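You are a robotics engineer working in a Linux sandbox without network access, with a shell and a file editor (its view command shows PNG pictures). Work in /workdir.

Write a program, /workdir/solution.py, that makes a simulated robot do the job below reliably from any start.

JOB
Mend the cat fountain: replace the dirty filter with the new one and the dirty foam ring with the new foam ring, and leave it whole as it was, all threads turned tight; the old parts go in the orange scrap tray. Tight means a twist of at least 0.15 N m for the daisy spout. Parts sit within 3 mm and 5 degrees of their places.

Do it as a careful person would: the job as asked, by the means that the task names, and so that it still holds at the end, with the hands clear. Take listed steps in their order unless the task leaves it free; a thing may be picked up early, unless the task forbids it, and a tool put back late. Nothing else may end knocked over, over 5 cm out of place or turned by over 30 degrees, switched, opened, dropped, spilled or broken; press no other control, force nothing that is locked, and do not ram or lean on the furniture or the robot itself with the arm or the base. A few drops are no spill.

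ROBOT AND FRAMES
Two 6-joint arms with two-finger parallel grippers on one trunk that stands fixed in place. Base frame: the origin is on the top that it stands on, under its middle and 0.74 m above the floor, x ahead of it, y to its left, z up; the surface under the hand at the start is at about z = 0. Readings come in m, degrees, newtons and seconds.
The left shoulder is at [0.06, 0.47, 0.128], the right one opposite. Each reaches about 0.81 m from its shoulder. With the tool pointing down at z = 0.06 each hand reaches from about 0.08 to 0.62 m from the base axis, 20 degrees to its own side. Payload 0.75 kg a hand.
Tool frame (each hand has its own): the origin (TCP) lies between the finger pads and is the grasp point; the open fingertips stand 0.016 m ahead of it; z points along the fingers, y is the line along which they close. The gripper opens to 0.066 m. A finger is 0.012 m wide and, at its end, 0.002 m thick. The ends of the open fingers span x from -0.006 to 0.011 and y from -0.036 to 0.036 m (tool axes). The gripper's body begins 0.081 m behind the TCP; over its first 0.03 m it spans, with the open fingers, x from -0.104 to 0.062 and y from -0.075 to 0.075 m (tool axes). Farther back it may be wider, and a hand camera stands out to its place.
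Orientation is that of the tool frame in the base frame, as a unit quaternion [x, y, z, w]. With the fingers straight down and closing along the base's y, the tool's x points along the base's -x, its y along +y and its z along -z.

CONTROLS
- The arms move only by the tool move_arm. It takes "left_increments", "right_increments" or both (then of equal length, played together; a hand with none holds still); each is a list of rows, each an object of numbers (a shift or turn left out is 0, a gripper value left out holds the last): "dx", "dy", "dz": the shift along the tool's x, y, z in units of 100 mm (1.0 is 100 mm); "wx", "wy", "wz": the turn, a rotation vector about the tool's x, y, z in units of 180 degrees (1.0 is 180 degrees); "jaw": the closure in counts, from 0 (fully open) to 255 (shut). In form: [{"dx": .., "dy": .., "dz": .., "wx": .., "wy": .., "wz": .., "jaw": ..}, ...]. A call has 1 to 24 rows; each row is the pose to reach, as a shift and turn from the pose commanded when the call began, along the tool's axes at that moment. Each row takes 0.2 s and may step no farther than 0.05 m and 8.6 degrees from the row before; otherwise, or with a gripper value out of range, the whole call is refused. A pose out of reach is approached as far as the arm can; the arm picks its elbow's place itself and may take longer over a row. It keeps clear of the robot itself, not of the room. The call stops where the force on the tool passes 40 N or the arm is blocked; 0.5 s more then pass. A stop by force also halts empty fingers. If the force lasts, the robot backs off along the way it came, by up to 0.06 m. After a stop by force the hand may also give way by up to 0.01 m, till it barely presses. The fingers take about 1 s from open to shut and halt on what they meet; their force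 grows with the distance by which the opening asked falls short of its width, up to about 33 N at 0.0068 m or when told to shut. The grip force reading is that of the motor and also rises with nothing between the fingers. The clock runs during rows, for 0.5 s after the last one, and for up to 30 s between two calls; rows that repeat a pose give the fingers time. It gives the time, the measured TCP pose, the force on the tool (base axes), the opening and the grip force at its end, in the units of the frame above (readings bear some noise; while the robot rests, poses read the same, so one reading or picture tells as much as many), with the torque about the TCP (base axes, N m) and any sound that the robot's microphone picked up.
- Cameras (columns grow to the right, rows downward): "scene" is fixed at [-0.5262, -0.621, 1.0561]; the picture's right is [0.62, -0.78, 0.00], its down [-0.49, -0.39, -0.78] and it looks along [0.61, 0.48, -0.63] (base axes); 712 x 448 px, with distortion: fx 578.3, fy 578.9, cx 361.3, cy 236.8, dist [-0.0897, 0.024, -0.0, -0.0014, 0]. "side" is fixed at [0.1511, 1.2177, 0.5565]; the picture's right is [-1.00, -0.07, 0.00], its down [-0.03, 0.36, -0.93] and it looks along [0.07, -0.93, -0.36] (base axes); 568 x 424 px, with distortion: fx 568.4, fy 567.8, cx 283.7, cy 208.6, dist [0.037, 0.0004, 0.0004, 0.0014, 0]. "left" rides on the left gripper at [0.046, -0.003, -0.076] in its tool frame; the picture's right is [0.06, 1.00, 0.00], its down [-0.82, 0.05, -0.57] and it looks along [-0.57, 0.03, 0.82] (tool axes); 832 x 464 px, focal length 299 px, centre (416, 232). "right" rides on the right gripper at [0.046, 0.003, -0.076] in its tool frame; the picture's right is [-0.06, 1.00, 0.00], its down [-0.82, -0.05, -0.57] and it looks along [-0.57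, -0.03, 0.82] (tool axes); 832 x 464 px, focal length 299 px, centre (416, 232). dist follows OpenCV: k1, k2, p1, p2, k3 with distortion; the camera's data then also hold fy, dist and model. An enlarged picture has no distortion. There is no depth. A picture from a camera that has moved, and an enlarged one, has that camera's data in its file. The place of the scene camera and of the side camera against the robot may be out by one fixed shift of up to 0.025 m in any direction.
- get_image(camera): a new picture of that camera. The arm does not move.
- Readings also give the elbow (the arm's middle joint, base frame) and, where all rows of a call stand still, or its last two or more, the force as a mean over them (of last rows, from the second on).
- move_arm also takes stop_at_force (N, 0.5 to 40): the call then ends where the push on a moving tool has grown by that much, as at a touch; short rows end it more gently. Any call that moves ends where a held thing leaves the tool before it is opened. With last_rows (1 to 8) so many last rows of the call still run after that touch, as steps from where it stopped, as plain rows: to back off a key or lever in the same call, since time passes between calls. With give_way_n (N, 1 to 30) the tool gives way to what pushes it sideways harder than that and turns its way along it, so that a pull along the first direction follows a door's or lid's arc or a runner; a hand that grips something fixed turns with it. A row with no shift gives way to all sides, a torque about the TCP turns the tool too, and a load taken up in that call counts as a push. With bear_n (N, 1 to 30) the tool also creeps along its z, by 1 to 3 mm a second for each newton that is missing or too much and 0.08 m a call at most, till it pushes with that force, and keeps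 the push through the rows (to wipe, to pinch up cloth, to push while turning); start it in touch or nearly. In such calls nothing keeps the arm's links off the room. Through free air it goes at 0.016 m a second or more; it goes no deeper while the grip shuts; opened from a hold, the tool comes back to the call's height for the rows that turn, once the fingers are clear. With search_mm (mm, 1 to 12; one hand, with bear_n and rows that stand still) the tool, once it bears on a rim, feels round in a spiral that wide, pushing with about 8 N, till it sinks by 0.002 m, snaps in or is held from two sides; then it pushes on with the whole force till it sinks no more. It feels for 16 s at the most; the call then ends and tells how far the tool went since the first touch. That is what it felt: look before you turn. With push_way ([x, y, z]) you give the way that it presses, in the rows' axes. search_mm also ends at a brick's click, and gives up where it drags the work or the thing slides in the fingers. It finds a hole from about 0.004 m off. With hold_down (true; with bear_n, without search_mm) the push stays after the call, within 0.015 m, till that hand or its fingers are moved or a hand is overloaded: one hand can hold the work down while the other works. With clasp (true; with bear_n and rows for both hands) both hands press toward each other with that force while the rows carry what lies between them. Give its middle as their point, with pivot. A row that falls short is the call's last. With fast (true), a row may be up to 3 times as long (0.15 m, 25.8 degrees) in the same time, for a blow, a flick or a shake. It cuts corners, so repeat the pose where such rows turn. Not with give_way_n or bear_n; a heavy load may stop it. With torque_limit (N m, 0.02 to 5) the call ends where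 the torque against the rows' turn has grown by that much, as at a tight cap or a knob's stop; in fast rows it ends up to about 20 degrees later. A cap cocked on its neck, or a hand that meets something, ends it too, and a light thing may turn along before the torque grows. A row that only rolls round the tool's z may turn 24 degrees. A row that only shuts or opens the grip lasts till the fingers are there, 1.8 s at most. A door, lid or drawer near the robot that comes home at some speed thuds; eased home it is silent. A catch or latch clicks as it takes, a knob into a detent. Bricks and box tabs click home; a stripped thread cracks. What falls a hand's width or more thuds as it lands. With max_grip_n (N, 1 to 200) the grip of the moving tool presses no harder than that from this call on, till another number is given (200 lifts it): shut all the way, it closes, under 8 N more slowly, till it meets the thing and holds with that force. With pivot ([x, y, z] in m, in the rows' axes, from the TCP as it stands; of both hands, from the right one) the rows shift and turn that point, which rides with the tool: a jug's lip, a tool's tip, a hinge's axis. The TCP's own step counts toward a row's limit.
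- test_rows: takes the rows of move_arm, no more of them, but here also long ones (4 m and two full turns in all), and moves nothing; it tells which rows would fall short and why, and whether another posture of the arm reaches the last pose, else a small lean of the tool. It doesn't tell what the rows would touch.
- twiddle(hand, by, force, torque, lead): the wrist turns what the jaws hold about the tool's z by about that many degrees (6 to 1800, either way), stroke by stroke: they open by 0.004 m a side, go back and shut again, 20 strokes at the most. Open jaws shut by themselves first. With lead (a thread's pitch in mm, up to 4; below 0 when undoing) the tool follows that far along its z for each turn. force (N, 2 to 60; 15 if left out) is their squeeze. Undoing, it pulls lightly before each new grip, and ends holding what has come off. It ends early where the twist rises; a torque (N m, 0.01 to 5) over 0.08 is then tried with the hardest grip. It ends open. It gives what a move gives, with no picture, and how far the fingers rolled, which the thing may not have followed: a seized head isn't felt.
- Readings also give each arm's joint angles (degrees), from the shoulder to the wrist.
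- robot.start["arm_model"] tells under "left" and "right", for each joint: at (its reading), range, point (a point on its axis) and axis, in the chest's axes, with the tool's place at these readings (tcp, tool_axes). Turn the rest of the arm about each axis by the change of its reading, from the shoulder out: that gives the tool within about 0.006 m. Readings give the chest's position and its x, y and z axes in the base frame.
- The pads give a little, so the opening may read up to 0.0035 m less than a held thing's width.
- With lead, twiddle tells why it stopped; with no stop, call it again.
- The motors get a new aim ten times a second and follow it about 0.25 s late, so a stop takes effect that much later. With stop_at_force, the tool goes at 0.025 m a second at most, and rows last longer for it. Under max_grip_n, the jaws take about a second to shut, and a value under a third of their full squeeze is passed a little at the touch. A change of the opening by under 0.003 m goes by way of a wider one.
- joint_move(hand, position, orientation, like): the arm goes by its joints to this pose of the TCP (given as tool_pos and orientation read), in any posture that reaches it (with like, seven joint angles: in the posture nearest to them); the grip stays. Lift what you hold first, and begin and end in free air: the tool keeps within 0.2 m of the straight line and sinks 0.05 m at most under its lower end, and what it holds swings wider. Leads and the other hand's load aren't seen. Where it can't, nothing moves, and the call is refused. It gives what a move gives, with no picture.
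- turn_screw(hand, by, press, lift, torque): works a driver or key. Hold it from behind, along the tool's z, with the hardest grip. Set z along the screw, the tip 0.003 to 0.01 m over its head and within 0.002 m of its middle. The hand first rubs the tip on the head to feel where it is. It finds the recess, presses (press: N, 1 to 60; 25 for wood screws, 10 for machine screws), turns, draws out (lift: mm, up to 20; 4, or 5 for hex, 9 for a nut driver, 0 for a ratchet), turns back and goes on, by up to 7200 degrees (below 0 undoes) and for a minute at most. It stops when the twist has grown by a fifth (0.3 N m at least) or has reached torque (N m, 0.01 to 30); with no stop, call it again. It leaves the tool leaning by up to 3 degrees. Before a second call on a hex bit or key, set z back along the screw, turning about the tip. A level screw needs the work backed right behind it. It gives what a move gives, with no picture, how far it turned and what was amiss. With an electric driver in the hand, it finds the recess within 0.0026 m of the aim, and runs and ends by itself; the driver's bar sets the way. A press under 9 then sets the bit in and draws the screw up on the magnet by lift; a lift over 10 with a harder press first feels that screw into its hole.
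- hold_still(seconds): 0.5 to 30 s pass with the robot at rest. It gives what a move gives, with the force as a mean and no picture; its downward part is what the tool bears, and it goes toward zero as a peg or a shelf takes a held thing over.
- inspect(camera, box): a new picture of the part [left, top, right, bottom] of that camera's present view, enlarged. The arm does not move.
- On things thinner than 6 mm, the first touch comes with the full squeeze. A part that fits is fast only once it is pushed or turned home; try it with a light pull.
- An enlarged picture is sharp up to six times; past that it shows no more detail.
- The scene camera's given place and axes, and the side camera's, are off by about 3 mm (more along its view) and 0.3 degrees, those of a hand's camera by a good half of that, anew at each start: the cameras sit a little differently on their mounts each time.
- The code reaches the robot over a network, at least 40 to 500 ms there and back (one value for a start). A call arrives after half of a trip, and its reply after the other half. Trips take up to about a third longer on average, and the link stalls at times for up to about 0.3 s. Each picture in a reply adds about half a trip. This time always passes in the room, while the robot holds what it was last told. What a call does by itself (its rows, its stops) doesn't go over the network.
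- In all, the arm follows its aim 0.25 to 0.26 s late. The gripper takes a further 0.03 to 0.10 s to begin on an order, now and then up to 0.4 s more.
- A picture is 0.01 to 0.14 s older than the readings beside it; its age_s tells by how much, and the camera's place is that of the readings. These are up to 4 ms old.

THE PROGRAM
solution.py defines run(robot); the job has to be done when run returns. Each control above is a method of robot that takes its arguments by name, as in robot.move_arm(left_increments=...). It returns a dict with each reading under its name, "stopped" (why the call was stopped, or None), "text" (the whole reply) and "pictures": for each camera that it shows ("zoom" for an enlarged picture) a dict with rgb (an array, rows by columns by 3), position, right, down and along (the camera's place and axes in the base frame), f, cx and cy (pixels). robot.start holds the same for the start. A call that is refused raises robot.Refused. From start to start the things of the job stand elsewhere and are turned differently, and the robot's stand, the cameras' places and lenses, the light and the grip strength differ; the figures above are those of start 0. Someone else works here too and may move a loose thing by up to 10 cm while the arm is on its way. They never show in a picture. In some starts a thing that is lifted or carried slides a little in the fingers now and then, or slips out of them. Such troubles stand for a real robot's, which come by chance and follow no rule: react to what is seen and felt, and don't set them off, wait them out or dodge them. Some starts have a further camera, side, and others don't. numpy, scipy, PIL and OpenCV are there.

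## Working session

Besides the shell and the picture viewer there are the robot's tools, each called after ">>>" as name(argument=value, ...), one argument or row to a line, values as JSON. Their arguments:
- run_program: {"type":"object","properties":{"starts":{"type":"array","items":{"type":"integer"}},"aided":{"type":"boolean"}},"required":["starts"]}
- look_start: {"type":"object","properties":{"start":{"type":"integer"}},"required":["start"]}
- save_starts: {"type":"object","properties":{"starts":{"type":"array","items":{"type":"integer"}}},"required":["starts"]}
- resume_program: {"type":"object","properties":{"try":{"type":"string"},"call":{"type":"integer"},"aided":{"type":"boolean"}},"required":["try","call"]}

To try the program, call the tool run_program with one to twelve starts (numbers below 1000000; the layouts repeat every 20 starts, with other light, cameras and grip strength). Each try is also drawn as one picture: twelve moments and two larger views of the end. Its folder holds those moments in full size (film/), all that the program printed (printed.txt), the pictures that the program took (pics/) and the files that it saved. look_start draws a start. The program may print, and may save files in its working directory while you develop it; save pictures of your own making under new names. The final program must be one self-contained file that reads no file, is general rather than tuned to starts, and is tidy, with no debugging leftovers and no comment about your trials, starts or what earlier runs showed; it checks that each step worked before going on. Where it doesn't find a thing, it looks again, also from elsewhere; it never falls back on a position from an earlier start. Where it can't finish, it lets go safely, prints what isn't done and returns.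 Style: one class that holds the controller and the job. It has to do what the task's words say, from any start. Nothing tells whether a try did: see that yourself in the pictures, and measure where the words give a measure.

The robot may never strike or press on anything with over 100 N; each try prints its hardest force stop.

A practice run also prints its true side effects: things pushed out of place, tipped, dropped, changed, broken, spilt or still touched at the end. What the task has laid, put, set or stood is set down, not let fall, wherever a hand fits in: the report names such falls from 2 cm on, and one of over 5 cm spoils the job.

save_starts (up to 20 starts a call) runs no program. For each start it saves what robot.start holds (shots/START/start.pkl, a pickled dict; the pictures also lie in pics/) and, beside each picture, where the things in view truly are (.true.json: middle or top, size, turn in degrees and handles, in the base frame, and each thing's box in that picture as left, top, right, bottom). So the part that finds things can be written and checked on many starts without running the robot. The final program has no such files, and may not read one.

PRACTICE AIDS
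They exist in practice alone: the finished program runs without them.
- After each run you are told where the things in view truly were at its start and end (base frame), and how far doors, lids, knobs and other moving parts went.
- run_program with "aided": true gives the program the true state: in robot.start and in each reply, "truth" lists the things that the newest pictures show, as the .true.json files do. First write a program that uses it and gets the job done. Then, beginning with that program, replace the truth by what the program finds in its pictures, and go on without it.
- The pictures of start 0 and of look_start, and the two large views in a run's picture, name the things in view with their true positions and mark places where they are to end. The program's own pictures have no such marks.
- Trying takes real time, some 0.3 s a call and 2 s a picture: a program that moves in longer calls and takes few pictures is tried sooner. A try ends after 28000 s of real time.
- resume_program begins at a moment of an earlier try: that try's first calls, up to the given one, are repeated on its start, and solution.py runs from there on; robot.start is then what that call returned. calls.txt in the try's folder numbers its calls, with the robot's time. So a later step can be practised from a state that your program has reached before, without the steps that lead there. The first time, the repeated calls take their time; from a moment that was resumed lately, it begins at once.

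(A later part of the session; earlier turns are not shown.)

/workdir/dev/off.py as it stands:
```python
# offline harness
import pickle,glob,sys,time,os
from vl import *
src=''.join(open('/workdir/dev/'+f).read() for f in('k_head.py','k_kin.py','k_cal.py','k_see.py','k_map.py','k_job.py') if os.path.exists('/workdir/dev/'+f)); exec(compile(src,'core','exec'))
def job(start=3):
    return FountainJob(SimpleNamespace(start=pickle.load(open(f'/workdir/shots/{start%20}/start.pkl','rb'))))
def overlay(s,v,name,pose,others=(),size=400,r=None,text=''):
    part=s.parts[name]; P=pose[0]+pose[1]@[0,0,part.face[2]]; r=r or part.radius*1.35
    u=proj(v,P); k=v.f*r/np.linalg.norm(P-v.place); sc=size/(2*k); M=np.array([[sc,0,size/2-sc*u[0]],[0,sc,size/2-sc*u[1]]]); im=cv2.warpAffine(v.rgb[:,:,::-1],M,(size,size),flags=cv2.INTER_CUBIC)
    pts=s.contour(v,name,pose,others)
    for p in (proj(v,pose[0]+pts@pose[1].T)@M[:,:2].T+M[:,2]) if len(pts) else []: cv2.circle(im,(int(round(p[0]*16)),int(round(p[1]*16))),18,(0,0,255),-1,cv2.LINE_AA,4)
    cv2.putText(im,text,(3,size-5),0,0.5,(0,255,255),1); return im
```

```bash
cd /workdir/dev; cat k_kin.py; cat k_end.py; cat x13.py; cat dbg.py
```

```text
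    # ---------------------------------------------------------------- kinematics

    @staticmethod
    def turn(vector):
        return cv2.Rodrigues(np.asarray(vector, float))[0]

    @staticmethod
    def turn_of(matrix):
        return Rotation.from_matrix(matrix).as_rotvec()

    @staticmethod
    def heading(angle):
        return np.array([np.cos(angle), np.sin(angle)])

    @staticmethod
    def angle_of(vector):
        return np.arctan2(vector[1], vector[0])

    @staticmethod
    def wrap(angle):
        return (angle + np.pi) % (2 * np.pi) - np.pi

    def downward(self, yaw, pitch=0.0, roll=0.0):
        """Tool axes with the fingers down and the camera facing yaw; pitch > 0 makes it look more steeply down."""
        return self.turn(UP * yaw) @ np.diag([-1.0, 1.0, -1.0]) @ self.turn([0, pitch, 0]) @ self.turn([roll, 0, 0])

    @staticmethod
    def compose(pose, inner):
        return pose[0] + pose[1] @ inner[0], pose[1] @ inner[1]

    @staticmethod
    def inverse(pose):
        return -pose[1].T @ pose[0], pose[1].T

    def aligned(self, axes, direction):
        """These axes, leaned the shortest way so that their z points along direction."""
        hinge = np.cross(axes[:, 2], direction)
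        sine = np.linalg.norm(hinge)
        return self.turn(hinge * np.arctan2(sine, axes[:, 2] @ direction) / max(sine, 1e-9)) @ axes

    @staticmethod
    def lean_of(pose):
        return np.arccos(min(1.0, abs(pose[1][2, 2])))

    def new_arm(self, hand):
        model, picture = self.state["arm_model"][hand], self.state["pictures"][hand]
        chest = np.array(self.state["chest position"])
        at, axes = np.array(model["at"])[JOINTS] * DEG, np.array(model["axis"])[JOINTS]
        tcp, points = np.array(model["tcp"]) + chest, np.array(model["point"])[JOINTS] + chest
        tool = Rotation.from_matrix(np.array(model["tool_axes"]).T).as_matrix()
        points[5], axes[5] = tcp, tool[:, 2] * np.sign(axes[5] @ tool[:, 2])
        return SimpleNamespace(
            at=at, limits=np.array(model["range"])[JOINTS] * DEG, axes=axes / np.linalg.norm(axes, axis=1)[:, None],
            points=points, shoulder=points[1, :2], tcp=tcp, tool=tool, clockwise=np.sign(axes[5] @ tool[:, 2]),
            mount=(tool.T @ (picture["position"] - tcp), self.picture_axes(picture) @ tool),
            offsets=np.zeros(6), mount_error=np.zeros(6), balance=np.ones(3, np.float32),
            command=at, bias=np.zeros(6), play=PLAY, drags=[7.0] * 3, holds=None, in_hand=None, parked=False)

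    def chain(self, hand, q):
        """Tool place and axes, and each joint's axis and a point on it, at joint angles q."""
        arm = self.arms[hand]
        rotation, shift = np.eye(3), np.zeros(3)
        axes, points = np.empty((6, 3)), np.empty((6, 3))
        for i in range(6):
            axes[i], points[i] = rotation @ arm.axes[i], rotation @ arm.points[i] + shift
            rotation = rotation @ self.turn(arm.axes[i] * (q[i] - arm.at[i]))
            shift = points[i] - rotation @ arm.points[i]
        return rotation @ arm.tcp + shift, rotation @ arm.tool, axes, points

    def solve(self, hand, place, tool, q=None):
        """Joint angles that give this tool pose, or None."""
        arm = self.arms[hand]
        if q is None:
            q = np.array([self.angle_of(place[:2] - arm.shoulder) * arm.axes[0, 2], 0, 90 * DEG, 0, 90 * DEG, 0])
            _, have, axes, _ = self.chain(hand, q)
            q[5] = np.arctan2(np.cross(have[:, 1], tool[:, 1]) @ axes[5], have[:, 1] @ tool[:, 1])
        for _ in range(30):
            at, have, axes, points = self.chain(hand, q)
            miss = np.r_[place - at, cv2.Rodrigues(tool @ have.T)[0].ravel()]
            if np.abs(miss).max() < 2e-5:
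                return q
            jacobian = np.vstack([np.cross(axes, at - points).T, axes.T])
            step = np.linalg.solve(jacobian.T @ jacobian + 1e-7 * np.eye(6), jacobian.T @ miss)
            q = q + step * min(1.0, 0.5 / np.abs(step).max())
        return None

    def joints_for(self, hand, place, tool, near=None, spare=2 * DEG):
        """Motor angles that truly put the tool there, or None where it is out of reach."""
        arm = self.arms[hand]
        q = self.solve(hand, np.asarray(place, float), tool, None if near is None else near + arm.offsets)
        if q is None:
            return None
        q = q - arm.offsets
        inside = (q > arm.limits[:, 0] + spare).all() and (q < arm.limits[:, 1] - spare).all()
        return q if inside and q[2] > 10 * DEG + spare and abs(q[3]) < 80 * DEG else None

    def joints(self, hand):
        """Motor angles now; the pose reading gives them more finely than their own readings."""
        rough = np.array(self.state[hand + "_joint angles"])[JOINTS] * DEG
        tool = Rotation.from_quat(self.state[hand + "_orientation"]).as_matrix()
        fine = self.solve(hand, np.array(self.state[hand + "_tool_pos"]), tool, rough)
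        return fine if fine is not None and np.abs(fine - rough).max() < DEG else rough

    def pose(self, hand):
        """Where the tool truly is."""
        return self.chain(hand, self.joints(hand) + self.arms[hand].offsets)[:2]

    def yaw(self, hand):
        return self.angle_of(self.pose(hand)[1][:, 1]) - np.pi / 2

    def wrist(self, hand):
        """The wrist's angle, clockwise from above; 0 is the middle of its range."""
        return self.joints(hand)[5] * self.arms[hand].clockwise

    def bearing(self, hand, place):
        return self.angle_of(np.asarray(place)[:2] - self.arms[hand].shoulder)

    def by_nearness(self, place):
        return sorted(HANDS, key=lambda hand: np.linalg.norm(place[:2] - self.arms[hand].shoulder))

    def gap(self, hand):
        return self.state[hand + "_finger_gap"]

    # ---------------------------------------------------------------- motion

    def call(self, control, **arguments):
        try:
            reply = getattr(self.robot, control)(**arguments)
        except self.robot.Refused as refusal:
            raise Trouble(f"the robot refused a call ({refusal})") from None
        if "left_tool_pos" in reply:
            self.state = reply
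        return reply

    def send(self, hand, commands, **options):
        """Play these motor commands as rows. Gives the reason for a stop, if any."""
        arm = self.arms[hand]
        steps, last = [], arm.command
        for command in commands:
            (a, a_axes), (b, b_axes) = self.chain(hand, last)[:2], self.chain(hand, command)[:2]
            turn = self.turn_of(a_axes.T @ b_axes)
            rolls_only = np.linalg.norm(b - a) < 1e-5 and np.linalg.norm(turn[:2]) < 1e-4
            count = 1 + int(max(np.linalg.norm(b - a) / 0.047, np.linalg.norm(turn) / ((23 if rolls_only else 8.2) * DEG)))
            steps += list(np.linspace(last, command, count + 1)[1:])
            last = command
        while steps:
            count = int(np.argmax(np.abs(np.array(steps[:24]) - arm.command)[:, [0, 5]].sum(1) > 170 * DEG)) or len(steps[:24])
            place, tool = self.chain(hand, arm.command)[:2]
            rows = []
            for command in steps[:count]:
                to, axes = self.chain(hand, command)[:2]
                values = np.r_[tool.T @ (to - place) * 10, self.turn_of(tool.T @ axes) / np.pi].round(7)
                rows.append(dict(zip(("dx", "dy", "dz", "wx", "wy", "wz"), values.tolist())))
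            reply = self.call("move_arm", **{hand + "_increments": rows}, **options)
            stopped = reply["stopped"] or ("the end of its reach" if "out of reach" in reply["text"] else None)
            if stopped:
                arm.command = self.joints(hand)
                return stopped
            arm.command, steps = steps[count - 1], steps[count:]
        return None

    def drive(self, hand, path, fade=0):
        """Drive the motors along a path, each led by its play. With fade they end in a dying sway,
        which leaves them at rest in the middle of the play."""
        arm = self.arms[hand]
        ways = np.clip(np.diff([self.joints(hand), *path], axis=0) / (0.02 * DEG), -1, 1)
        sways = np.r_[np.linspace(2.4, 0.6, fade) * (-1.0) ** np.arange(fade), 0] if fade else []
        stopped = self.send(hand, [q + arm.bias + way * arm.play for q, way in zip(path, ways)]
                            + [path[-1] + arm.bias + sway * PLAY for sway in sways])
        if stopped:
            raise Trouble(f"the {hand} hand met something ({stopped})")

    def goal(self, hand, place, tool):
        q = self.joints_for(hand, place, tool, spare=0)
        if q is None:
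            raise Trouble(f"a pose is out of the {hand} arm's reach")
        return q

    @staticmethod
    def shares(steps, eased=True):
        """How far along a path each of its rows lies."""
        count = int(np.ceil(max(steps, 1)))
        pace = np.r_[0.4, np.ones(count - 1), 0.45, 0.15] if eased and count > 2 else np.ones(count)
        return np.cumsum(pace) / pace.sum()

    def line(self, hand, place, tool, step, eased=True):
        """Motor angles along a straight line to the pose; where that leaves the arm's reach, those of a sweep."""
        q, (start, start_tool) = self.joints(hand), self.pose(hand)
        spin = (self.goal(hand, place, tool)[5] - q[5]) * self.arms[hand].clockwise
        rest = self.turn_of((start_tool @ self.turn(UP * spin)).T @ tool)
        angle, path = abs(spin + rest[2]) + np.linalg.norm(rest[:2]), []
        for s in self.shares(max(np.linalg.norm(place - start) / step, angle / (6.5 * DEG)), eased):
            q = self.joints_for(hand, start + s * (place - start), start_tool @ self.turn(UP * spin * s) @ self.turn(rest * s), q, -DEG)
            if q is None:
                return self.sweep(hand, place, tool, step)
            path.append(q)
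        return path

    def sweep(self, hand, place, tool, step):
        """Motor angles to the pose with all joints turning evenly, and the tool rising or sinking evenly where it can."""
        arm, q, goal, start = self.arms[hand], self.joints(hand), self.goal(hand, place, tool), self.pose(hand)[0]
        poses = [self.chain(hand, way + arm.offsets)[:2] for way in np.linspace(q, goal, 9)]
        length, angle = np.sum([(np.linalg.norm(b[0] - a[0]), np.linalg.norm(self.turn_of(a[1].T @ b[1])))
                                for a, b in zip(poses, poses[1:])], 0)
        path = []
        for s in self.shares(max(length / step, angle / (6.5 * DEG))):
            even = q + s * (goal - q)
            at, axes = self.chain(hand, even + arm.offsets)[:2]
            level = self.joints_for(hand, np.r_[at[:2], start[2] + s * (place[2] - start[2])], axes, even, 0)
            path.append(even if level is None else level)
        return path

    def move(self, hand, place, tool, step=0.03):
        self.drive(hand, self.line(hand, place, tool, step))

    def swing(self, hand, place, tool, step=0.04):
        self.drive(hand, self.sweep(hand, place, tool, step))

    def settle(self, hand, place, tool, within=0.0008, path=None):
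        """Go to a pose in free air and trim the motors' sag until the readings agree with it."""
        arm = self.arms[hand]
        path = path or self.line(hand, place, tool, 0.02)
        for _ in range(4):
            self.drive(hand, path, fade=6)
            miss, path = path[-1] - self.joints(hand), path[-1:]
            arm.bias = np.clip(arm.bias + 0.8 * miss, -SAG, SAG)
            if np.linalg.norm((place - self.pose(hand)[0]) * [1, 1, 0.3]) < within and np.abs(miss).max() < 0.7 * DEG:
                break

    def glide(self, hand, place, tool, stride=0.015, pace=0.004):
        """Go straight up or down in strides, each corrected by what the last one missed.
        Gives False where the push on its way down outgrows the joints' own drag."""
        arm = self.arms[hand]
        path = self.line(hand, place, tool, min(pace, stride), eased=False)
        down, trims = place[2] < self.pose(hand)[0][2], [(arm.bias, arm.play)] * 2
        for part in np.array_split(path, int(np.ceil(len(path) * min(pace / stride, 1)))) + [path[-1:]] * 2:
            way, height = np.clip((part[-1] - self.joints(hand)) / (0.1 * DEG), -1, 1), self.pose(hand)[0][2]
            if (height - place[2]) * (1 if down else -1) < 0.0012:
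                break
            self.drive(hand, part)
            miss, push = part[-1] - self.joints(hand), self.state[hand + "_ft_force"][2]
            lag = self.pose(hand)[0][2] - self.chain(hand, part[-1] + arm.offsets)[0][2]
            if down and push > np.percentile(arm.drags[-25:], 75) + TOUCH and lag > 0.001:
                arm.bias, arm.play = trims[-2]
                self.bear(hand)
                return False
            if height - self.pose(hand)[0][2] > 0.7 * stride:
                arm.drags.append(push)
            trims.append((arm.bias, arm.play))
            arm.play = np.clip(arm.play + 0.4 * miss * way, 0.5 * PLAY, 1.6 * PLAY)
            arm.bias = np.clip(arm.bias + 0.4 * miss, -SAG, SAG)
        return True

    def sinking(self, hand):
        """The motors' turn for each metre that the tool goes straight down."""
        place, _, axes, points = self.chain(hand, self.joints(hand) + self.arms[hand].offsets)
        return np.linalg.solve(np.vstack([np.cross(axes, place - points).T, axes.T]), np.r_[-UP, 0, 0, 0])

    def bear(self, hand, depth=0.0):
        """Let the arm rest where it is, or make it bear down as if to go this much deeper."""
        arm, sinking = self.arms[hand], self.sinking(hand)
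        push = sinking * depth + arm.play * np.clip(sinking, -1, 1) * (depth > 0)
        self.send(hand, [np.r_[(self.joints(hand) + arm.bias + push)[:5], arm.command[5]]])

    def roll(self, hand, angle, lead=0.0, step=20 * DEG, **options):
        """Turn the wrist, clockwise from above, sinking by lead for each full turn. Gives the reason for a stop, if any."""
        arm = self.arms[hand]
        turn = (np.eye(6)[5] * arm.clockwise + self.sinking(hand) * lead / (2 * np.pi)) * angle
        return self.send(hand, np.linspace(arm.command, arm.command + turn, int(np.ceil(abs(angle) / step)) + 1)[1:], **options)

    def set_fingers(self, hand, opening, force=200):
        jaw = int(round(255 * np.clip(1 - opening / OPEN, 0, 1)))
        self.call("move_arm", **{hand + "_increments": [{"jaw": jaw}] * 2}, max_grip_n=force)



def run(robot):
    FountainJob(robot).mend()
def run(robot):
    import time, traceback
    resume=open('/workdir/dev/resume.txt').read().split() if robot.start['time_s']>1 else None
    s=Dbg(robot,resume and resume[0]); first=getattr(s,'next_step',0); last=int(resume[1]) if resume and len(resume)>1 else 99
    for i,(what,step,*args) in enumerate(s.steps()):
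        if i<first or i>last: continue
        log('@ STEP',i,what,f'#{s.ncall} t={s.state["time_s"]:.0f} cpu={time.process_time():.0f} {time.strftime("%H:%M")}')
        try: s.attempt(step,*args)
        except Exception as e:
            log('@ FAILED',traceback.format_exc()); print('failed',what,repr(e)); return
        s.next_step=i+1; s.checkpoint(what)
    s.withdraw()
    log('@ DONE',s.state['time_s'],time.process_time())
    for n in ('cat fountain','daisy spout','drinking dish','filter cage','new filter','new foam ring','dirty filter','dirty foam ring'): s.tell(n)
import pickle, sys, glob, os, copy
import numpy as np, cv2
from types import SimpleNamespace
np.set_printoptions(precision=4,suppress=True,linewidth=200)
LOG=None
def log(*a):
    global LOG
    if LOG is None: LOG=open('dbg.txt','a',buffering=1)
    print(*a,file=LOG)
def make(Base):
    class Dbg(Base):
        def __init__(s,robot,resume=None):
            s.truths={}; s.views=[]
            if resume:
                d=pickle.load(open(resume,'rb')); Base.__init__(s,SimpleNamespace(start=pickle.load(open('/workdir/shots/0/start.pkl','rb')))); s.__dict__.update(d); s.robot=robot; s.views=[]; s.parts={n:s.new_part(**f) for n,f in Base.__init__.__globals__['PARTS'].items()}
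                if 'left_tool_pos' in robot.start: s.state=robot.start
            else:
                s.ncall=0; Base.__init__(s,robot)
            s.take(robot.start)
        def take(s,r):
            for t in r.get('truth') or []: s.truths[t['name']+('' if 'centre' in t else ' top')]=t
        def call(s,control,**kw):
            r=Base.call(s,control,**kw); s.ncall+=1; s.take(r)
            h=kw.get('hand') or ('left' if 'left_increments' in kw else 'right' if 'right_increments' in kw else None)
            ex={k:v for k,v in r.items() if k not in('text','pictures','truth','time_s','taken') and not k.startswith(('left_','right_','chest','left joints','right joints')) and v is not None}
            short={k:(len(v) if k.endswith('increments') else v) for k,v in kw.items()}
            if h:
                p,R=s.pose(h); tilt=np.degrees(R[:2,2])
                log(f'#{s.ncall} t={r["time_s"]:.0f}',control,short,'p',np.round(p*1e3,1),'tilt',tilt.round(1),'yaw %.0f'%np.degrees(s.yaw(h)),'F',r[h+'_ft_force'],'Mz',r[h+'_moment'][2],'gap %.1f'%(r[h+'_finger_gap']*1e3),r[h+'_gripper_force'],ex or '')
            elif control=='hold_still' and getattr(s,'loose',None) and s.truths and kw['seconds']>1:
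                r2=s.robot.get_image(camera=s.loose[0]); s.ncall+=1; s.take(r2); b=s.truths['cat fountain']; t=s.truths[s.loose[1]]; p,R=s.pose(s.loose[0])
                log('  % bowl',b['centre'],b.get('tilt'),b.get('yaw'),'ring',t['centre'],t.get('tilt'),'in',(R.T@(t['centre']-p)*1e3).round(),'z %.1f gap %.1f'%(p[2]*1e3,s.gap(s.loose[0])*1e3),r[s.loose[0]+'_ft_force'][2])
            elif control!='get_image': log(f'#{s.ncall}',control,short,ex or '')
            return r
        def send(s,h,commands,**o):
            q0=s.joints(h); r=Base.send(s,h,commands,**o); a=s.arms[h]
            pickle.dump((s.ncall,h,q0,a.command,s.joints(h),a.bias,a.play,s.state[h+'_ft_force'],s.state[h+'_moment'],len(commands),a.holds,r),open('dyn.pkl','ab')); return r
        def snapshot(s,hand):
            v=Base.snapshot(s,hand); v.n=s.ncall; v.truth=copy.deepcopy(s.truths); s.keep(v); log(f'#{s.ncall} look',hand); return v
        def fit_arm(s,h,S):
            r=Base.fit_arm(s,h,S); log('   fit',h,len(S),len(S[-1].pixels),'%.2f'%r[0],r[1]); return r
        def keep(s,v):
            os.makedirs('v',exist_ok=True); d=dict(v.__dict__); d.pop('rgb'); pickle.dump(d,open(f'v/{v.n:03d}.pkl','wb')); cv2.imwrite(f'v/{v.n:03d}.png',v.rgb[:,:,::-1],[cv2.IMWRITE_PNG_COMPRESSION,1])
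        def checkpoint(s,tag=''):
            d={k:v for k,v in s.__dict__.items() if k not in('robot','views','parts')}; d['state']={k:v for k,v in s.state.items() if k!='pictures'}; d['room']=None if s.room is None else s.room.astype(np.float32)
            pickle.dump(d,open(f'ck{s.ncall}.pkl','wb')); log('CHECKPOINT',s.ncall,tag)
        def tell(s,*names):
            for n in names:
                t=s.truths.get(n); log('   truth',n,t and {k:t[k] for k in('centre','size','yaw','tilt','foot_top_z') if k in t})
        def zoom(s,cam,point,r,tag):
            from lib0 import project
            p=s.call('get_image',camera=cam)['pictures'][cam]; u=project(p,np.array(point,float))[0]; k=p['f']*r/np.linalg.norm(point-p['position'])
            H,W=p['rgb'].shape[:2]; box=[int(max(0,u[0]-k*W/H)),int(max(0,u[1]-k)),int(min(W,u[0]+k*W/H)),int(min(H,u[1]+k))]
            z=s.call('inspect',camera=cam,box=box)['pictures']['zoom']; cv2.imwrite(f'z_{tag}.png',z['rgb'][:,:,::-1]); return z
        TN={'bowl':'cat fountain','cage':'filter cage'}
        def true(s,n):
            t=s.truths.get(s.TN.get(n,n)); return None if t is None else np.r_[t['centre'][:2],t['foot_top_z'][0]]
        def cmp(s,n,tag=''):
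            t=s.true(n); T=s.truths.get(s.TN.get(n,n),{})
            if n in s.poses: log('  ~',tag,n,(s.poses[n][0]*1e3).round(1),'lean %.1f'%np.degrees(s.lean_of(s.poses[n])),'err',None if t is None else ((s.poses[n][0]-t)*1e3).round(1),'true tilt',T.get('tilt'),'yaw',T.get('yaw'))
        def best_fit(s,views,name,guesses,reach):
            f=Base.best_fit(s,views,name,guesses,reach)
            if f or len(guesses)<5: log('  fit',name,len(views),len(guesses),f and ('sup %.2f n %d like %.2f'%(f.support,f.count,f.likeness),(f.pose[0]*1e3).round(1).tolist(),'%.1f'%np.degrees(s.lean_of(f.pose))))
            return f
        def find_dashes(s,v,level):
            f=Base.find_dashes(s,v,level)
            if s.main: log('  dashes',f and (len(f.pixels),(f.pose[0]*1e3).round(1).tolist(),'%.1f'%np.degrees(s.lean_of(f.pose))))
            return f
        def see(s,views,name,*a):
            r=Base.see(s,views,name,*a); s.cmp(name,'see %s'%r); return r
        def see_held(s,h):
            v=Base.see_held(s,h); a=s.arms[h]; s.cmp(a.holds,'held'); log('  in_hand',(a.in_hand[0]*1e3).round(1),np.degrees(a.in_hand[1][:2,2]).round(1)); return v
        def see_tray(s,views):
            r=Base.see_tray(s,views); t=s.truths.get('orange scrap tray',{}); log('  ~ tray',r,s.tray and (s.tray[0],round(np.degrees(s.angle_of(s.tray[1][:,0])))),t.get('centre'),t.get('yaw')); return r
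        def glide(s,h,place,tool,**k):
            r=Base.glide(s,h,place,tool,**k); log('  glide',r,((s.pose(h)[0]-place)*1e3).round(1)); return r
        def lower(s,*a):
            r=Base.lower(s,*a); log('  LOWER %.1f'%(r*1e3)); return r
        def easiest(s,hand,name,opening,choices):
            p,R=Base.easiest(s,hand,name,opening,choices); log('  easiest',hand,name,(p*1e3).round(),'yaw %.0f'%np.degrees(s.angle_of(R[:,1])-np.pi/2),'z',R[:,2].round(2),'crowd %.2f'%s.crowding(name,s.hand_points(opening),p,R)); return p,R
        def ease_off(s,h,n):
            s.loose=(h,n); log('@ LOOSE',n,f'#{s.ncall}')
            try: Base.ease_off(s,h,n)
            finally: s.loose=None
        def seated(s,v,n,*a):
            r=Base.seated(s,v,n,*a); log('  SEATED' if r else '@ NOT SEATED',n); return r
        def look(s,h):
            v=Base.look(s,h)
            if getattr(s,'loose',None) and s.truths:
                b=s.truths['cat fountain']; r=s.truths[s.loose[1]]; d=np.array(r['centre'])-b['centre']
                log('  % bowl',b['centre'],b.get('tilt'),b.get('yaw'),'ring',r['centre'],r.get('tilt'),r.get('yaw'),'r %.0f'%(np.hypot(*d[:2])*1e3),'tcp',(s.pose(h)[0]*1e3).round(1),'gap %.1f'%(s.gap(h)*1e3))
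            return v
        def free_hands(s):
            import traceback; log('@ RETRY'); Base.free_hands(s)
    for n in('approach','pick','set_down','slip_on','recover','steady_bowl','search','screw','unscrew','tighten','release','find_tray'):
        def w(s,*a,_n=n,_f=getattr(Base,n),**k):
            log('>',_n,*[x for x in a if isinstance(x,str)],f't={s.state["time_s"]:.0f}')
            try: return _f(s,*a,**k)
            except Exception as e:
                if not getattr(e,'told',0): log('@ TROUBLE in',_n,f'#{s.ncall}',repr(e)); e.told=1
                raise
        setattr(Dbg,n,w)
    return Dbg
```

```bash
cd /workdir/dev; cat k_map.py; cat lg.sh ov.sh
```

```text
    # ---------------------------------------------------------------- the table and what stands on it

    def look_round(self, hand, radius=0.22, sides=(-20, 15, 48, 78), pitch=0.0):
        """Pictures from above everything, from the hand's own side to the middle of the table."""
        shoulder = self.arms[hand].shoulder
        for side in sides:
            yaw = -np.sign(shoulder[1]) * side * DEG
            place = np.r_[shoulder + (radius + 0.001 * abs(side)) * self.heading(yaw), 0.3]
            self.swing(hand, place, self.downward(yaw, (pitch - 0.25 * abs(side)) * DEG))
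            yield self.snapshot(hand)

    def look_all_over(self):
        """Views of the whole table, as far as the hands reach."""
        for radius, pitch in ((0.2, 30), (0.24, 0)):
            for hand in self.by_nearness(self.poses[BOWL][0]):
                self.use(hand)
                self.rise(hand)
                yield from self.look_round(hand, radius, (90, 55, 20, -20), pitch)

    def find_fountain(self, views):
        """The fountain's rough place. The pictures taken are added to views."""
        for radius, sides in ((0.22, (78, 48, 15, -20)), (0.3, (-5, 30, 62, 90)), (0.16, (100, 70, 40, 10))):
            fresh = []
            for hand in HANDS:
                self.use(hand)
                fresh += self.look_round(hand, radius, sides)
            views += fresh
            sightings = list(filter(None, (self.find_dashes(view, UP * self.parts[DISH].seat) for view in fresh)))
            if sightings:
                return max(sightings, key=lambda seen: len(seen.pixels)).middle
        raise Trouble("the fountain is nowhere to be seen")

    def survey(self):
        """Find the fountain, calibrate both arms on it, then map the table."""
        for hand in HANDS[::-1]:
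            self.park(hand)
        for _ in range(3):
            views, dishes = [], {}
            centre = self.find_fountain(views)
            for hand in self.by_nearness(centre)[::-1]:
                self.use(hand)
                dishes[hand] = self.calibrate(hand, centre, views)
            if all(dish is not None for dish in dishes.values()):
                break
        else:
            raise Trouble("the arms cannot be calibrated")
        self.put_bowl(self.reconcile(dishes))
        self.main = self.by_nearness(self.poses[BOWL][0])[0]
        views = [self.place_view(view) for view in views]
        self.see_tray(views)
        self.map_room(views)
        for name in (NEW_FILTER, NEW_FOAM):
            self.spot_in_any(views, name)

    def map_points(self):
        return MAP_CORNER + np.moveaxis(np.indices(MAP_SHAPE), 0, -1) * MAP_CELL

    def bare_table(self, view, wood):
        """Mask of the pixels that show bare wood."""
        tint, size = self.chroma(view.image), np.linalg.norm(wood)
        along, across = tint @ wood / size ** 2, np.abs(tint @ (wood[::-1] * [1, -1])) / size
        bare = (along > 0.4) & (along < 2.4) & (across < 0.05 + 0.15 * along * size) & (view.image[..., 0] > 45)
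        return cv2.morphologyEx(bare.astype(np.float32), cv2.MORPH_OPEN, np.ones((3, 3))) * view.clear

    def map_room(self, views):
        """Space is free where bare wood was seen through it, and above such space. Keeps the distance to the rest."""
        points, votes = self.map_points(), np.zeros(MAP_SHAPE)
        for hand in HANDS:
            own = [view for view in views if view.hand == hand]
            wood = np.median(np.vstack([self.chroma(view.rgb[:150:8, ::8] * self.arms[hand].balance).reshape(-1, 2)
                                        for view in own if view.place[2] > 0.33]), 0)
            for view in map(self.prepare, own):
                rays = points - view.place
                steep = -rays[..., 2] > 0.35 * np.linalg.norm(rays, axis=-1)
                votes += self.sample(self.bare_table(view, wood), self.project(view, points)) * steep
        free = np.maximum.accumulate(votes > [0.9] + np.zeros(MAP_SHAPE) + 0.9 * (points[..., 2] > 0), axis=2)
        free |= np.linalg.norm((points - self.poses[BOWL][0])[..., :2], axis=-1) < 0.115
        if self.tray is not None:
            free |= (np.abs((points - self.tray[0]) @ self.tray[1])[..., :2] < TRAY_HALF + 0.025).all(-1)
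        free[..., -2:] |= (np.linalg.norm(points[..., :2], axis=-1) > 0.06)[..., -2:]
        self.room = distance_transform_edt(free, sampling=MAP_CELL)

    def room_at(self, points):
        """How far points are from the things that are known only from the map."""
        cells = np.moveaxis((np.asarray(points) - MAP_CORNER) / MAP_CELL, -1, 0)
        return map_coordinates(self.room, cells.reshape(3, -1), order=1, mode="nearest").reshape(cells.shape[1:]) - 0.005

    def see_tray(self, views):
        """Find the orange tray in the views; keeps its place and turn. Gives whether it was found."""
        cell, orange = 0.004, None
        middle, reach = (np.array([0.25, 0.0]), 0.6) if self.tray is None else (self.tray[0], 0.3)
        for view in map(self.prepare, views):
            colours, points = self.flatten(view, view.image, middle, reach, TRAY_RIM * 0.7, cell)
            weight = self.sample(view.clear, self.project(view, points))
            weight *= ((view.place[2] / np.linalg.norm(points - view.place, axis=2)) ** 4) * (self.in_front(view, points))
            red = self.chroma(colours)[..., 0] > 0.5
            orange = np.dstack([weight * red, weight]) + (0 if orange is None else orange)
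        if orange is None:
            return False
        proof = ((2 * orange[..., 0] - orange[..., 1]) / (orange[..., 1] + 0.01)).astype(np.float32)
        steps = np.stack(np.meshgrid(*[np.arange(-32, 33) * cell] * 2, indexing="ij"), -1)
        best = (0.22, None)
        for yaw in np.arange(0, 180, 4) * DEG:
            outside = (np.abs(steps @ self.turn(UP * yaw)[:2, :2]) - TRAY_HALF).max(2)
            shape = np.where(outside < 0.02, np.clip(-outside / cell, -1, 1), 0) * (outside > -0.025)
            shape = (shape / np.abs(shape).sum()).astype(np.float32)
            votes = 2 * cv2.filter2D(proof, -1, shape) - cv2.filter2D(np.abs(proof), -1, np.abs(shape))
            votes *= cv2.filter2D(np.maximum(proof, 0), -1, np.maximum(shape, 0)) > 0.14
            if self.tray is not None and abs(self.heading(yaw) @ self.tray[1][:2, 0]) > np.cos(5 * DEG):
                votes *= 1 + 0.1 * np.exp(-0.5 * (np.linalg.norm((points - middle)[..., :2], axis=2) / 0.008) ** 2)
            if votes.max() > best[0]:
                place = points[np.unravel_index(votes.argmax(), votes.shape)]
                best = (votes.max(), (np.r_[place[:2], TRAY_FLOOR], self.turn(UP * yaw)))
        self.tray = best[1] or self.tray
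        return best[1] is not None

    def in_front(self, view, points):
        """Which of these points of the table are not hidden by the fountain or by what the hand holds."""
        arm, seen = self.arms[view.hand], np.ones(points.shape[:-1], bool)
        for name, (place, _) in self.solids():
            part, place = self.parts[name], view.tcp + view.tool @ arm.in_hand[0] if name == arm.holds else place
            for z in (place[2], place[2] + part.height * 0.7):
                crossing = view.place + (points - view.place) * np.clip((z - view.place[2]) / (points[..., 2:] - view.place[2]), 0, 1)
                seen &= np.linalg.norm((crossing - place)[..., :2], axis=-1) > part.radius + 0.003
        return seen

    def spot_in_any(self, views, name):
        """Note where a loose part lies, if the views agree on a place. Gives whether they do."""
        fits = list(filter(None, (self.spot_part([view], name, view.place, 0.35, flat=True) for view in map(self.prepare, views[::2]))))
        places = np.array([fit.pose[0] for fit in fits]).reshape(-1, 3)
        near = np.linalg.norm(places[:, None] - places, axis=2) < 0.012
        weights = np.array([fit.support ** 3 * fit.count for fit in fits])
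        if fits and near[(near @ weights).argmax()].sum() >= 2:
            self.poses[name] = fits[(near[(near @ weights).argmax()] * weights).argmax()].pose
        return name in self.poses

    # ---------------------------------------------------------------- planning

    def hand_points(self, opening):
        """Points all over the fingers and the body of the hand, in tool axes."""
        points = []
        for z in np.arange(TIP, -0.076, -0.004):
            low, high, thick = (np.interp(-z, -FINGER[:, 0], FINGER[:, k]) for k in (1, 2, 3))
            points += [(x, side * (opening / 2 + y), z) for side in (-1, 1) for x in np.linspace(low, high, 4)
                       for y in (0, thick / 2, thick)]
        for low, high in HAND_BOXES:
            points += list(np.stack(np.meshgrid(*np.linspace(low, high, 6).T), -1).reshape(-1, 3))
        return np.array(points)

    def tray_distance(self, points):
        """How far points are from the tray's walls."""
        local = (points - self.tray[0]) @ self.tray[1]
        across = np.abs((np.abs(local[..., :2]) - TRAY_HALF + 0.004).max(-1)) - 0.004
        return np.hypot(np.maximum(across, 0), np.maximum(points[..., 2] - TRAY_RIM, 0)) + np.minimum(across, 0)

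    def crowding(self, name, points, place, tool):
        """The cost of bringing the hand down to this pose round a part: it grows as other things come near."""
        points = place + points @ tool.T
        points = np.vstack([points, points[::3] + UP * 0.015, points[::3] + UP * 0.03])
        gaps = [self.distance(other, pose, points).min() for other, pose in self.solids(name, *self.stack * (name in self.stack))]
        gaps += [points[points[:, 2] > 0.01, 2].min()]
        if self.tray is not None:
            gaps.append(self.tray_distance(points).min())
        unknown = self.room_at(points[points[:, 2] > 0.06]).min()
        return (np.maximum(0, 1 - np.array(gaps) / 0.012) ** 2).sum() * 8 + max(0, 1 - unknown / 0.04) ** 2 * 3

    def easiest(self, hand, name, opening, choices):
        """Of the (place, tool, cost) choices, the reachable one that leaves the hand most room."""
        points, best = self.hand_points(opening), (np.inf, None)
        wrist = -WRIST_END * self.arms[hand].clockwise * (name == SPOUT and name not in self.stack)
        costs = [cost + self.crowding(name, points, place, tool) for place, tool, cost in choices]
        for i in np.argsort(costs):
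            place, tool, _ = choices[i]
            if costs[i] >= best[0]:
                break
            q = self.joints_for(hand, place, tool, spare=6 * DEG)
            if q is not None and self.joints_for(hand, self.overhead(hand, place), tool, q) is not None:
                best = min(best, (costs[i] + 0.3 * ((q[5] - wrist) / np.pi) ** 2, i))
        if best[1] is None:
            raise Trouble(f"the {hand} hand cannot reach for the {name}")
        return choices[best[1]][:2]

    def overhead(self, hand, place):
        """The point over this place at which the hand, and what it holds, pass above the fountain."""
        arm = self.arms[hand]
        top = max((pose[0][2] + self.parts[name].height for name, pose in self.solids(arm.holds)), default=0.2)
        return np.r_[place[:2], max(top + 0.016 + (TIP if arm.holds is None else arm.in_hand[0][2]), 0.135, place[2])]

    def lean_for(self, hand, place):
        """The least outward lean of the tool with which the hand reaches this place; None if none does."""
        for lean in (0, -10, -20):
            tool = self.downward(self.bearing(hand, place), lean * DEG)
            if self.joints_for(hand, np.r_[place[:2], 0.14], tool, spare=12 * DEG) is not None:
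                return lean * DEG
        return None

    def choose_spot(self, name, hands):
        """A clear spot on the table for a part, that these hands reach. It is kept free of other parts from now on."""
        radius, purpose = self.parts[name].radius, name if len(hands) == 1 else "handing over"
        points = self.map_points()[..., 0, :].reshape(-1, 3)
        points = points[(np.abs(points[:, 0] - 0.25) < 0.175) & (np.abs(points[:, 1]) < 0.555)]
        taken = [(pose[0], self.parts[other].radius + 0.01 * (other == BOWL)) for other, pose in self.solids(name)]
        taken += [spot for other, spot in self.spots.items() if other != purpose]
        gaps = np.min([self.room_at(points)] + [np.linalg.norm((points - place)[:, :2], axis=1) - size for place, size in taken], 0)
        if self.tray is not None:
            gaps = np.minimum(gaps, (np.abs((points - self.tray[0]) @ self.tray[1])[:, :2] - TRAY_HALF).max(1))
        reaches = np.array([np.linalg.norm(points[:, :2] - self.arms[hand].shoulder, axis=1) for hand in hands])
        merit = np.minimum(gaps - radius, 0.04) + 2 * np.minimum(gaps - radius - 0.012, 0)
        merit += 0.5 * np.minimum(self.room_at(points + UP * 0.12) - 0.12, 0) - 0.03 * np.linalg.norm(points - self.poses[BOWL][0], axis=1)
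        merit -= (0.25 * np.maximum(reaches - 0.52, 0) + 0.5 * np.maximum(0.24 - reaches, 0)).sum(0)
        leaning = len(hands) > 1
        for i in np.argsort(-merit):
            if gaps[i] > radius and reaches[:, i].max() < (0.66 if leaning else 0.53):
                if all(self.lean_for(hand, points[i]) is not None for hand in hands):
                    self.spots[purpose] = (points[i], radius)
                    return points[i]
        raise Trouble(f"the table has no room for the {name}")

    def route(self, hand, place, tool):
        """Motor angles for a level move, straight or in an arc, whichever keeps farther from things."""
        arm, points, routes = self.arms[hand], self.hand_points(self.gap(hand))[::7], []
        if arm.holds:
            points = np.vstack([points, arm.in_hand[0] + self.parts[arm.holds].points[::7] @ arm.in_hand[1].T])
        for path in (self.line(hand, place, tool, 0.03), self.sweep(hand, place, tool, 0.03)):
            poses = [self.chain(hand, q + arm.offsets)[:2] for q in path]
            room = np.array([min(self.room_at(at + points @ axes.T).min(), np.linalg.norm(at[:2] - arm.shoulder) - 0.15)
                             for at, axes in poses])
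            routes.append((np.mean(np.maximum(0, 0.06 - room) ** 2), len(routes), path))
        return min(routes)[2]

    def rise(self, hand):
        """Go straight up to where the hand passes above the fountain."""
        place, tool = self.pose(hand)
        clear = self.overhead(hand, place)
        while clear[2] > place[2] + 0.004 and self.joints_for(hand, clear, tool, self.joints(hand), spare=0) is None:
            clear[2] -= 0.004
        if clear[2] > place[2] + 0.004:
            self.move(hand, clear, tool, step=0.02)

    def travel(self, hand, place, tool, within=None):
        """Go over everything to the point above a place; within asks for that precision there."""
        self.use(hand)
        self.rise(hand)
        place = self.overhead(hand, place)
        path = self.route(hand, place, tool)
        if within:
            self.settle(hand, place, tool, within, path)
        else:
            self.drive(hand, path)

    def park(self, hand):
        """Draw the hand up and back to its own side."""
        arm = self.arms[hand]
        if BOWL in self.poses:
            self.rise(hand)
        place, bearing = self.pose(hand)[0], self.bearing(hand, self.pose(hand)[0])
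        if np.linalg.norm(place[:2] - arm.shoulder) > 0.36 and self.room is None:
            self.move(hand, np.r_[arm.shoulder + 0.3 * self.heading(bearing), max(place[2], 0.25)], self.downward(bearing), step=0.04)
        self.swing(hand, np.r_[arm.shoulder + [0.22, 0], 0.28], self.downward(0))
        arm.parked = True

    def use(self, hand):
        """Get the other hand out of this one's way."""
        for other, arm in self.arms.items():
            if other != hand and not arm.parked:
                self.park(other)
        self.arms[hand].parked = False

    def put_bowl(self, centre):
        """Note the bowl's place, and with it that of all that sits on its riser."""
        self.poses[BOWL] = (np.r_[centre[:2], 0], np.eye(3))
        for name in self.stack:
            axes = self.aligned(self.poses[name][1], UP) if name in self.poses else np.eye(3)
            self.poses[name] = (np.r_[centre[:2], self.parts[name].seat], axes)

#!/bin/bash
# compact view of a debug log
cat /workdir/runs/$1*/dbg.txt | grep -v hold_still | sed -e "s/move_arm {'\(.\)[a-z]*_increments': /mv \1/" -e "s/'centre': //" -e "s/'foot_top_z': //" | cut -c1-${2:-160}
#!/bin/bash
# overview of a batch: troubles only
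for d in /workdir/runs/$1_start*; do echo "== $(basename $d) $(grep '^@ STEP' $d/dbg.txt | tail -1 | cut -c1-80) $(grep -c . $d/calls.txt)"; grep -E '^@ (TROUBLE|DONE)' $d/dbg.txt | cut -c1-${2:-150}; done
```

```bash
cd /workdir/dev; ls ../runs | tail -20; ./lg.sh 032 170 | grep -E "^(@|>|  ~|  %|  easiest|  in_hand)" | head -120
```

```text
025_start117
025_start118
026_start116
027_start116
028_start116
029_start116
030_start120
030_start122
030_start128
030_start129
030_start133
030_start134
030_start135
030_start136
030_start137
030_start148
030_start155
030_start157
031_start148
032_start148
@ STEP 8 put on the new foam ring #400 t=683 cpu=1 03:34
> pick left new foam ring t=683
> approach left new foam ring t=683
  easiest left new foam ring [92. 86. 38.] yaw -261 z [ 0.21 -0.33 -0.92] crowd 0.60
  ~ see True bowl [184.5  92.3   0. ] lean 0.0 err [-2.5 -1.7  0. ] true tilt 0 yaw -64.0
  ~ see True new foam ring [93.9 81.8 31.3] lean 5.9 err [-1.1 -1.2  2.3] true tilt 6 yaw -98.0
> steady_bowl left new foam ring t=705
@ TROUBLE in steady_bowl #411 Trouble("a pose is out of the left arm's reach")
@ RETRY
> pick left new foam ring t=708
> approach left new foam ring t=708
  easiest left new foam ring [92. 87. 47.] yaw -263 z [ 0.13 -0.37 -0.92] crowd 0.21
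  ~ see True bowl [184.6  92.    0. ] lean 0.0 err [-2.4 -2.   0. ] true tilt 0 yaw -64.0
  ~ see True new foam ring [94.1 81.6 31.7] lean 6.8 err [-0.9 -1.4  2.7] true tilt 6 yaw -98.0
> steady_bowl left new foam ring t=717
  easiest left new foam ring [92. 87. 47.] yaw -263 z [ 0.14 -0.37 -0.92] crowd 0.19
  ~ see True bowl [184.4  92.2   0. ] lean 0.0 err [-2.6 -1.8  0. ] true tilt 0 yaw -64.0
  ~ see True new foam ring [93.  81.4 45.8] lean 7.3 err [-1.  -1.6  2.8] true tilt 7 yaw -98.0
> steady_bowl left new foam ring t=800
  easiest left new foam ring [90. 87. 61.] yaw -263 z [ 0.15 -0.37 -0.92] crowd 0.22
  ~ see True bowl [184.5  92.3   0. ] lean 0.0 err [-2.5 -1.7  0. ] true tilt 0 yaw -64.0
  ~ see True new foam ring [92.1 81.8 53.2] lean 6.4 err [-0.9 -1.2  2.2] true tilt 5 yaw -97.0
> steady_bowl left new foam ring t=880
  easiest left new foam ring [90. 87. 69.] yaw -264 z [ 0.14 -0.32 -0.94] crowd 0.36
  ~ see True bowl [184.2  92.3   0. ] lean 0.0 err [-2.8 -1.7  0. ] true tilt 0 yaw -64.0
  ~ see True new foam ring [92.1 81.9 56. ] lean 7.3 err [-0.9 -1.1  2. ] true tilt 5 yaw -97.0
> steady_bowl left new foam ring t=948
  easiest left new foam ring [90. 87. 72.] yaw -264 z [ 0.15 -0.31 -0.94] crowd 0.41
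  ~ see True bowl [182.7  93.    0. ] lean 0.0 err [-3.3 -2.   0. ] true tilt 0 yaw -64.0
  ~ see True new foam ring [90.7 82.8 58.6] lean 8.5 err [-0.3 -0.2  1.6] true tilt 5 yaw -97.0
  ~ see True new foam ring [90.6 82.6 58.4] lean 7.8 err [-0.4 -0.4  1.4] true tilt 5 yaw -97.0
@ LOOSE new foam ring #526
  % bowl [0.187, 0.099, 0.049] 1 -68.0 ring [0.092, 0.095, 0.075] 4 in [-9. -2.  2.] z 79.4 gap 49.2 -8.6
  % bowl [0.185, 0.105, 0.047] 0 -76.0 ring [0.09, 0.114, 0.072] 6 in [-36.  -4.   2.] z 85.5 gap 0.2 5.6
@ TROUBLE in pick #537 Trouble('the left hand met something (stopped in row 1 (left hand): the held thing left the tool; the commanded pose is now the measured one)')
@ RETRY
> pick left new foam ring t=1048
> approach left new foam ring t=1048
  easiest left new foam ring [88. 87. 74.] yaw -264 z [ 0.16 -0.3  -0.94] crowd 0.39
  ~ see True bowl [181.9 102.9   0. ] lean 0.0 err [-3.1 -2.1  0. ] true tilt 0 yaw -76.0
  ~ see True new foam ring [ 89.4 113.1  61.4] lean 6.7 err [-0.6 -0.9  1.4] true tilt 7 yaw -110.0
  easiest left new foam ring [ 88. 115.  79.] yaw -96 z [ 0.07 -0.36 -0.93] crowd 0.53
  ~ see True bowl [181.9 103.1   0. ] lean 0.0 err [-3.1 -1.9  0. ] true tilt 0 yaw -76.0
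  ~ see True new foam ring [ 88.8 112.1  62.8] lean 6.5 err [-1.2 -1.9  2.8] true tilt 7 yaw -110.0
  ~ see True new foam ring [ 88.8 111.9  62.7] lean 6.7 err [-1.2 -2.1  2.7] true tilt 7 yaw -110.0
@ LOOSE new foam ring #568
  % bowl [0.185, 0.105, 0.05] 2 -76.0 ring [0.091, 0.114, 0.079] 5 in [3. 3. 6.] z 85.3 gap 49.2 -13.8
  % bowl [0.185, 0.105, 0.05] 2 -76.0 ring [0.091, 0.114, 0.08] 5 in [4. 2. 6.] z 86.8 gap 49.2 -9.7
  % bowl [0.185, 0.105, 0.05] 2 -76.0 ring [0.091, 0.113, 0.081] 5 in [3. 2. 6.] z 87.8 gap 49.2 -7.3
  % bowl [0.185, 0.104, 0.052] 4 -76.0 ring [0.092, 0.113, 0.085] 3 in [4. 3. 6.] z 91.8 gap 49.6 -10.6
  % bowl [0.179, 0.089, 0.05] 2 -83.0 ring [0.089, 0.11, 0.084] 11 in [ 2. -1.  9.] z 93.7 gap 51.2 -6.3
  % bowl [0.18, 0.073, 0.047] 0 -73.0 ring [0.058, 0.101, 0.009] 0 in [ 21. -36.  82.] z 96.8 gap 0.0 -4.1
@ TROUBLE in pick #586 Trouble('the left hand met something (stopped in row 1 (left hand): the held thing left the tool; the commanded pose is now the measured one)')
@ RETRY
> pick left new foam ring t=1136
> approach left new foam ring t=1136
  easiest left new foam ring [ 87. 114.  80.] yaw -95 z [ 0.08 -0.35 -0.93] crowd 0.75
  ~ see True bowl [176.4  72.3   0. ] lean 0.0 err [-3.6 -0.7  0. ] true tilt 0 yaw -73.0
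  ~ see True new foam ring [55.2 99.9 -1. ] lean 0.3 err [-2.8 -1.1 -1. ] true tilt 0 yaw -57.0
  easiest left new foam ring [ 53. 102.  22.] yaw -46 z [ 0.35 -0.36 -0.87] crowd 2.24
  ~ see True new foam ring [55.2 99.6 -1.4] lean 0.4 err [-2.8 -1.4 -1.4] true tilt 0 yaw -57.0
  ~ see True new foam ring [55.3 99.8 -0.5] lean 0.5 err [-2.7 -1.2 -0.5] true tilt 0 yaw -57.0
  ~ held new foam ring [ 55.2  98.3 118.7] lean 0.8 err [-1.8 -1.7  0.7] true tilt 1 yaw -57.0
  in_hand [ 8.4 -1.2 20. ] [-29.1  -0.2]
> slip_on left t=1174
  easiest left new foam ring [177.  76.  52.] yaw -76 z [ 0.12 -0.49 -0.86] crowd 4.01
  ~ held new foam ring [176.6  73.  107.1] lean 0.1 err [-2.4 -3.  -0.9] true tilt 0 yaw -87.0
  in_hand [ 8.4 -1.2 20.1] [-29.   -0.3]
  ~ see True bowl [176.8  72.    0. ] lean 0.0 err [-3.2 -1.   0. ] true tilt 0 yaw -73.0
> release left t=1213
  ~ see True bowl [177.   72.8   0. ] lean 0.0 err [-3.  -1.2  0. ] true tilt 0 yaw -73.0
@ RETRY
@ DONE 1230.0 21.166099237
```

```bash
cd /workdir/dev; cat t16.py | head -30; cat resume.txt; cat t18.py | head -30; cat xw.py; cat sub.py
```

```text
from off import *
import copy
def setup(run,n):
    cks=sorted(int(f.split('ck')[-1][:-4]) for f in glob.glob(f'/workdir/runs/{run}/ck*.pkl')); c=max(k for k in cks if k<n)
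    s=job(int(run.split('start')[1])); s.__dict__.update(pickle.load(open(f'/workdir/runs/{run}/ck{c}.pkl','rb'))); return s
if __name__=='__main__':
    s=setup('030_start122',567); v=s.prepare(load('030_start122',567))
    s.poses[CAGE]=(np.array([259.7,-132.2,111.6])/1e3,np.eye(3))
    ims=[]
    for p in ([260,-132.6,0],[263.9,-134,0]):
        pose=(np.array(p)/1e3,np.eye(3)); im=v.rgb[:,:,::-1].copy(); pts=s.contour(v,BOWL,pose,s.solids(BOWL))
        for q in proj(v,pose[0]+pts): cv2.circle(im,(int(q[0]*16),int(q[1]*16)),24,(0,0,255),-1,cv2.LINE_AA,4)
        f=s.fit_part([v],BOWL,pose,[.004,.004,.0005,.2*DEG],s.solids(BOWL)); print(f.pose[0],f.support,f.count); ims.append(im)
    cv2.imwrite('/workdir/my/f.png',np.hstack(ims))
/workdir/runs/030_start148/ck400.pkl 8
from t16 import *
import re
rows=[]
for d in sorted(glob.glob('/workdir/runs/030_start*'))+sorted(glob.glob('/workdir/runs/025_start*')):
    run=os.path.basename(d); held=None
    for l in open(d+'/dbg.txt'):
        m=re.match(r'#(\d+) look',l)
        if m: n=int(m[1]); held=None
        m=re.match(r'  ~ held (.*?) \[(.*?)\]',l)
        if m: held=(m[1],np.array(m[2].split(),float)/1e3)
        m=re.match(r"  fit bowl 1 (\d+) \('sup (\S+) n (\d+) like \S+', \[(.*?)\]",l)
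        if m: rows.append((run,n,float(m[2]),int(m[3]),np.array(m[4].split(','),float)/1e3,held))
sup=np.array([r[2] for r in rows]); print(len(rows),np.histogram(sup,np.arange(.5,1.01,.05))[0])
for i,(run,n,su,c,p,held) in enumerate(rows):
    if (su>0.84 and i%6) or (run=='030_start122' and 570<n<790): continue
    s=setup(run,n); v=s.prepare(load(run,n)); s.put_bowl(p)
    if held: s.poses[held[0]]=(held[1],np.eye(3))
    o=s.solids(BOWL); pose=(p+[.003,.002,0],np.eye(3))
    for r in (.025,.006,.006): pose=s.snap(v,BOWL,pose,r,o)[1]
    out=[]
    for w in ((4,3,2,1.5,1.2),(1.5,1.2,1.2)):
        f=s.fit_part([v],BOWL,pose,[.004,.004,.0005,.2*DEG],o,w); out.append('%.2f %s'%(f.support,((f.pose[0]-p)[:2]*1e3).round(1)))
    if su<0.84 or abs(float(out[0][:4])-float(out[1][:4]))>0.03: print(run[4:],n,su,((pose[0]-p)[:2]*1e3).round(1),out)
def resumed(robot):
    import glob,pickle
    t=robot.start['time_s']
    f=min(open('/workdir/dev/resume.txt').read().split(),key=lambda f:np.abs(np.array(pickle.load(open(f,'rb'))['state']['left_joint angles'])-robot.start['left_joint angles']).sum()+np.abs(np.array(pickle.load(open(f,'rb'))['state']['right_joint angles'])-robot.start['right_joint angles']).sum()+0.05*abs(pickle.load(open(f,'rb'))['state']['time_s']-t))
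    s=Dbg(robot,f); s.__dict__.setdefault('misses',dict.fromkeys(PARTS,0)); s.__dict__.setdefault('eased',{n:[] for n in RINGS}); log('@ resumed',f); return s,None
def rep(s,h,name,tag):
    s.call('get_image',camera=h); b=s.truths['cat fountain']; r=s.truths[name]; d=np.array(r['centre'])-b['centre']; p,R=s.pose(h)
    log('@ ',tag,'t%.0f'%s.state['time_s'],'bowl',b['centre'],b.get('tilt'),b.get('yaw'),'ring',r['centre'],r.get('tilt'),r.get('yaw'),'r %.0f z %.0f az %.0f'%(np.hypot(*d[:2])*1e3,d[2]*1e3+47,np.degrees(s.angle_of(d))-b['yaw']),'inhand',(R.T@(r['centre']-p)*1e3).round(),'z%.1f'%(p[2]*1e3),'Fz',s.state[h+'_ft_force'][2],'gap %.1f'%(s.gap(h)*1e3),s.state[h+'_gripper_force'])
    return np.array(r['centre'])
def sub(f,a,b,n=1):
    f='/workdir/dev/'+f; t=open(f).read(); assert t.count(a)==n,(f,a,t.count(a)); open(f,'w').write(t.replace(a,b))
def between(f,a,b,new):
    f='/workdir/dev/'+f; t=open(f).read(); i=t.index(a); j=t.index(b,i) if b else len(t); open(f,'w').write(t[:i]+new+t[j:])
```

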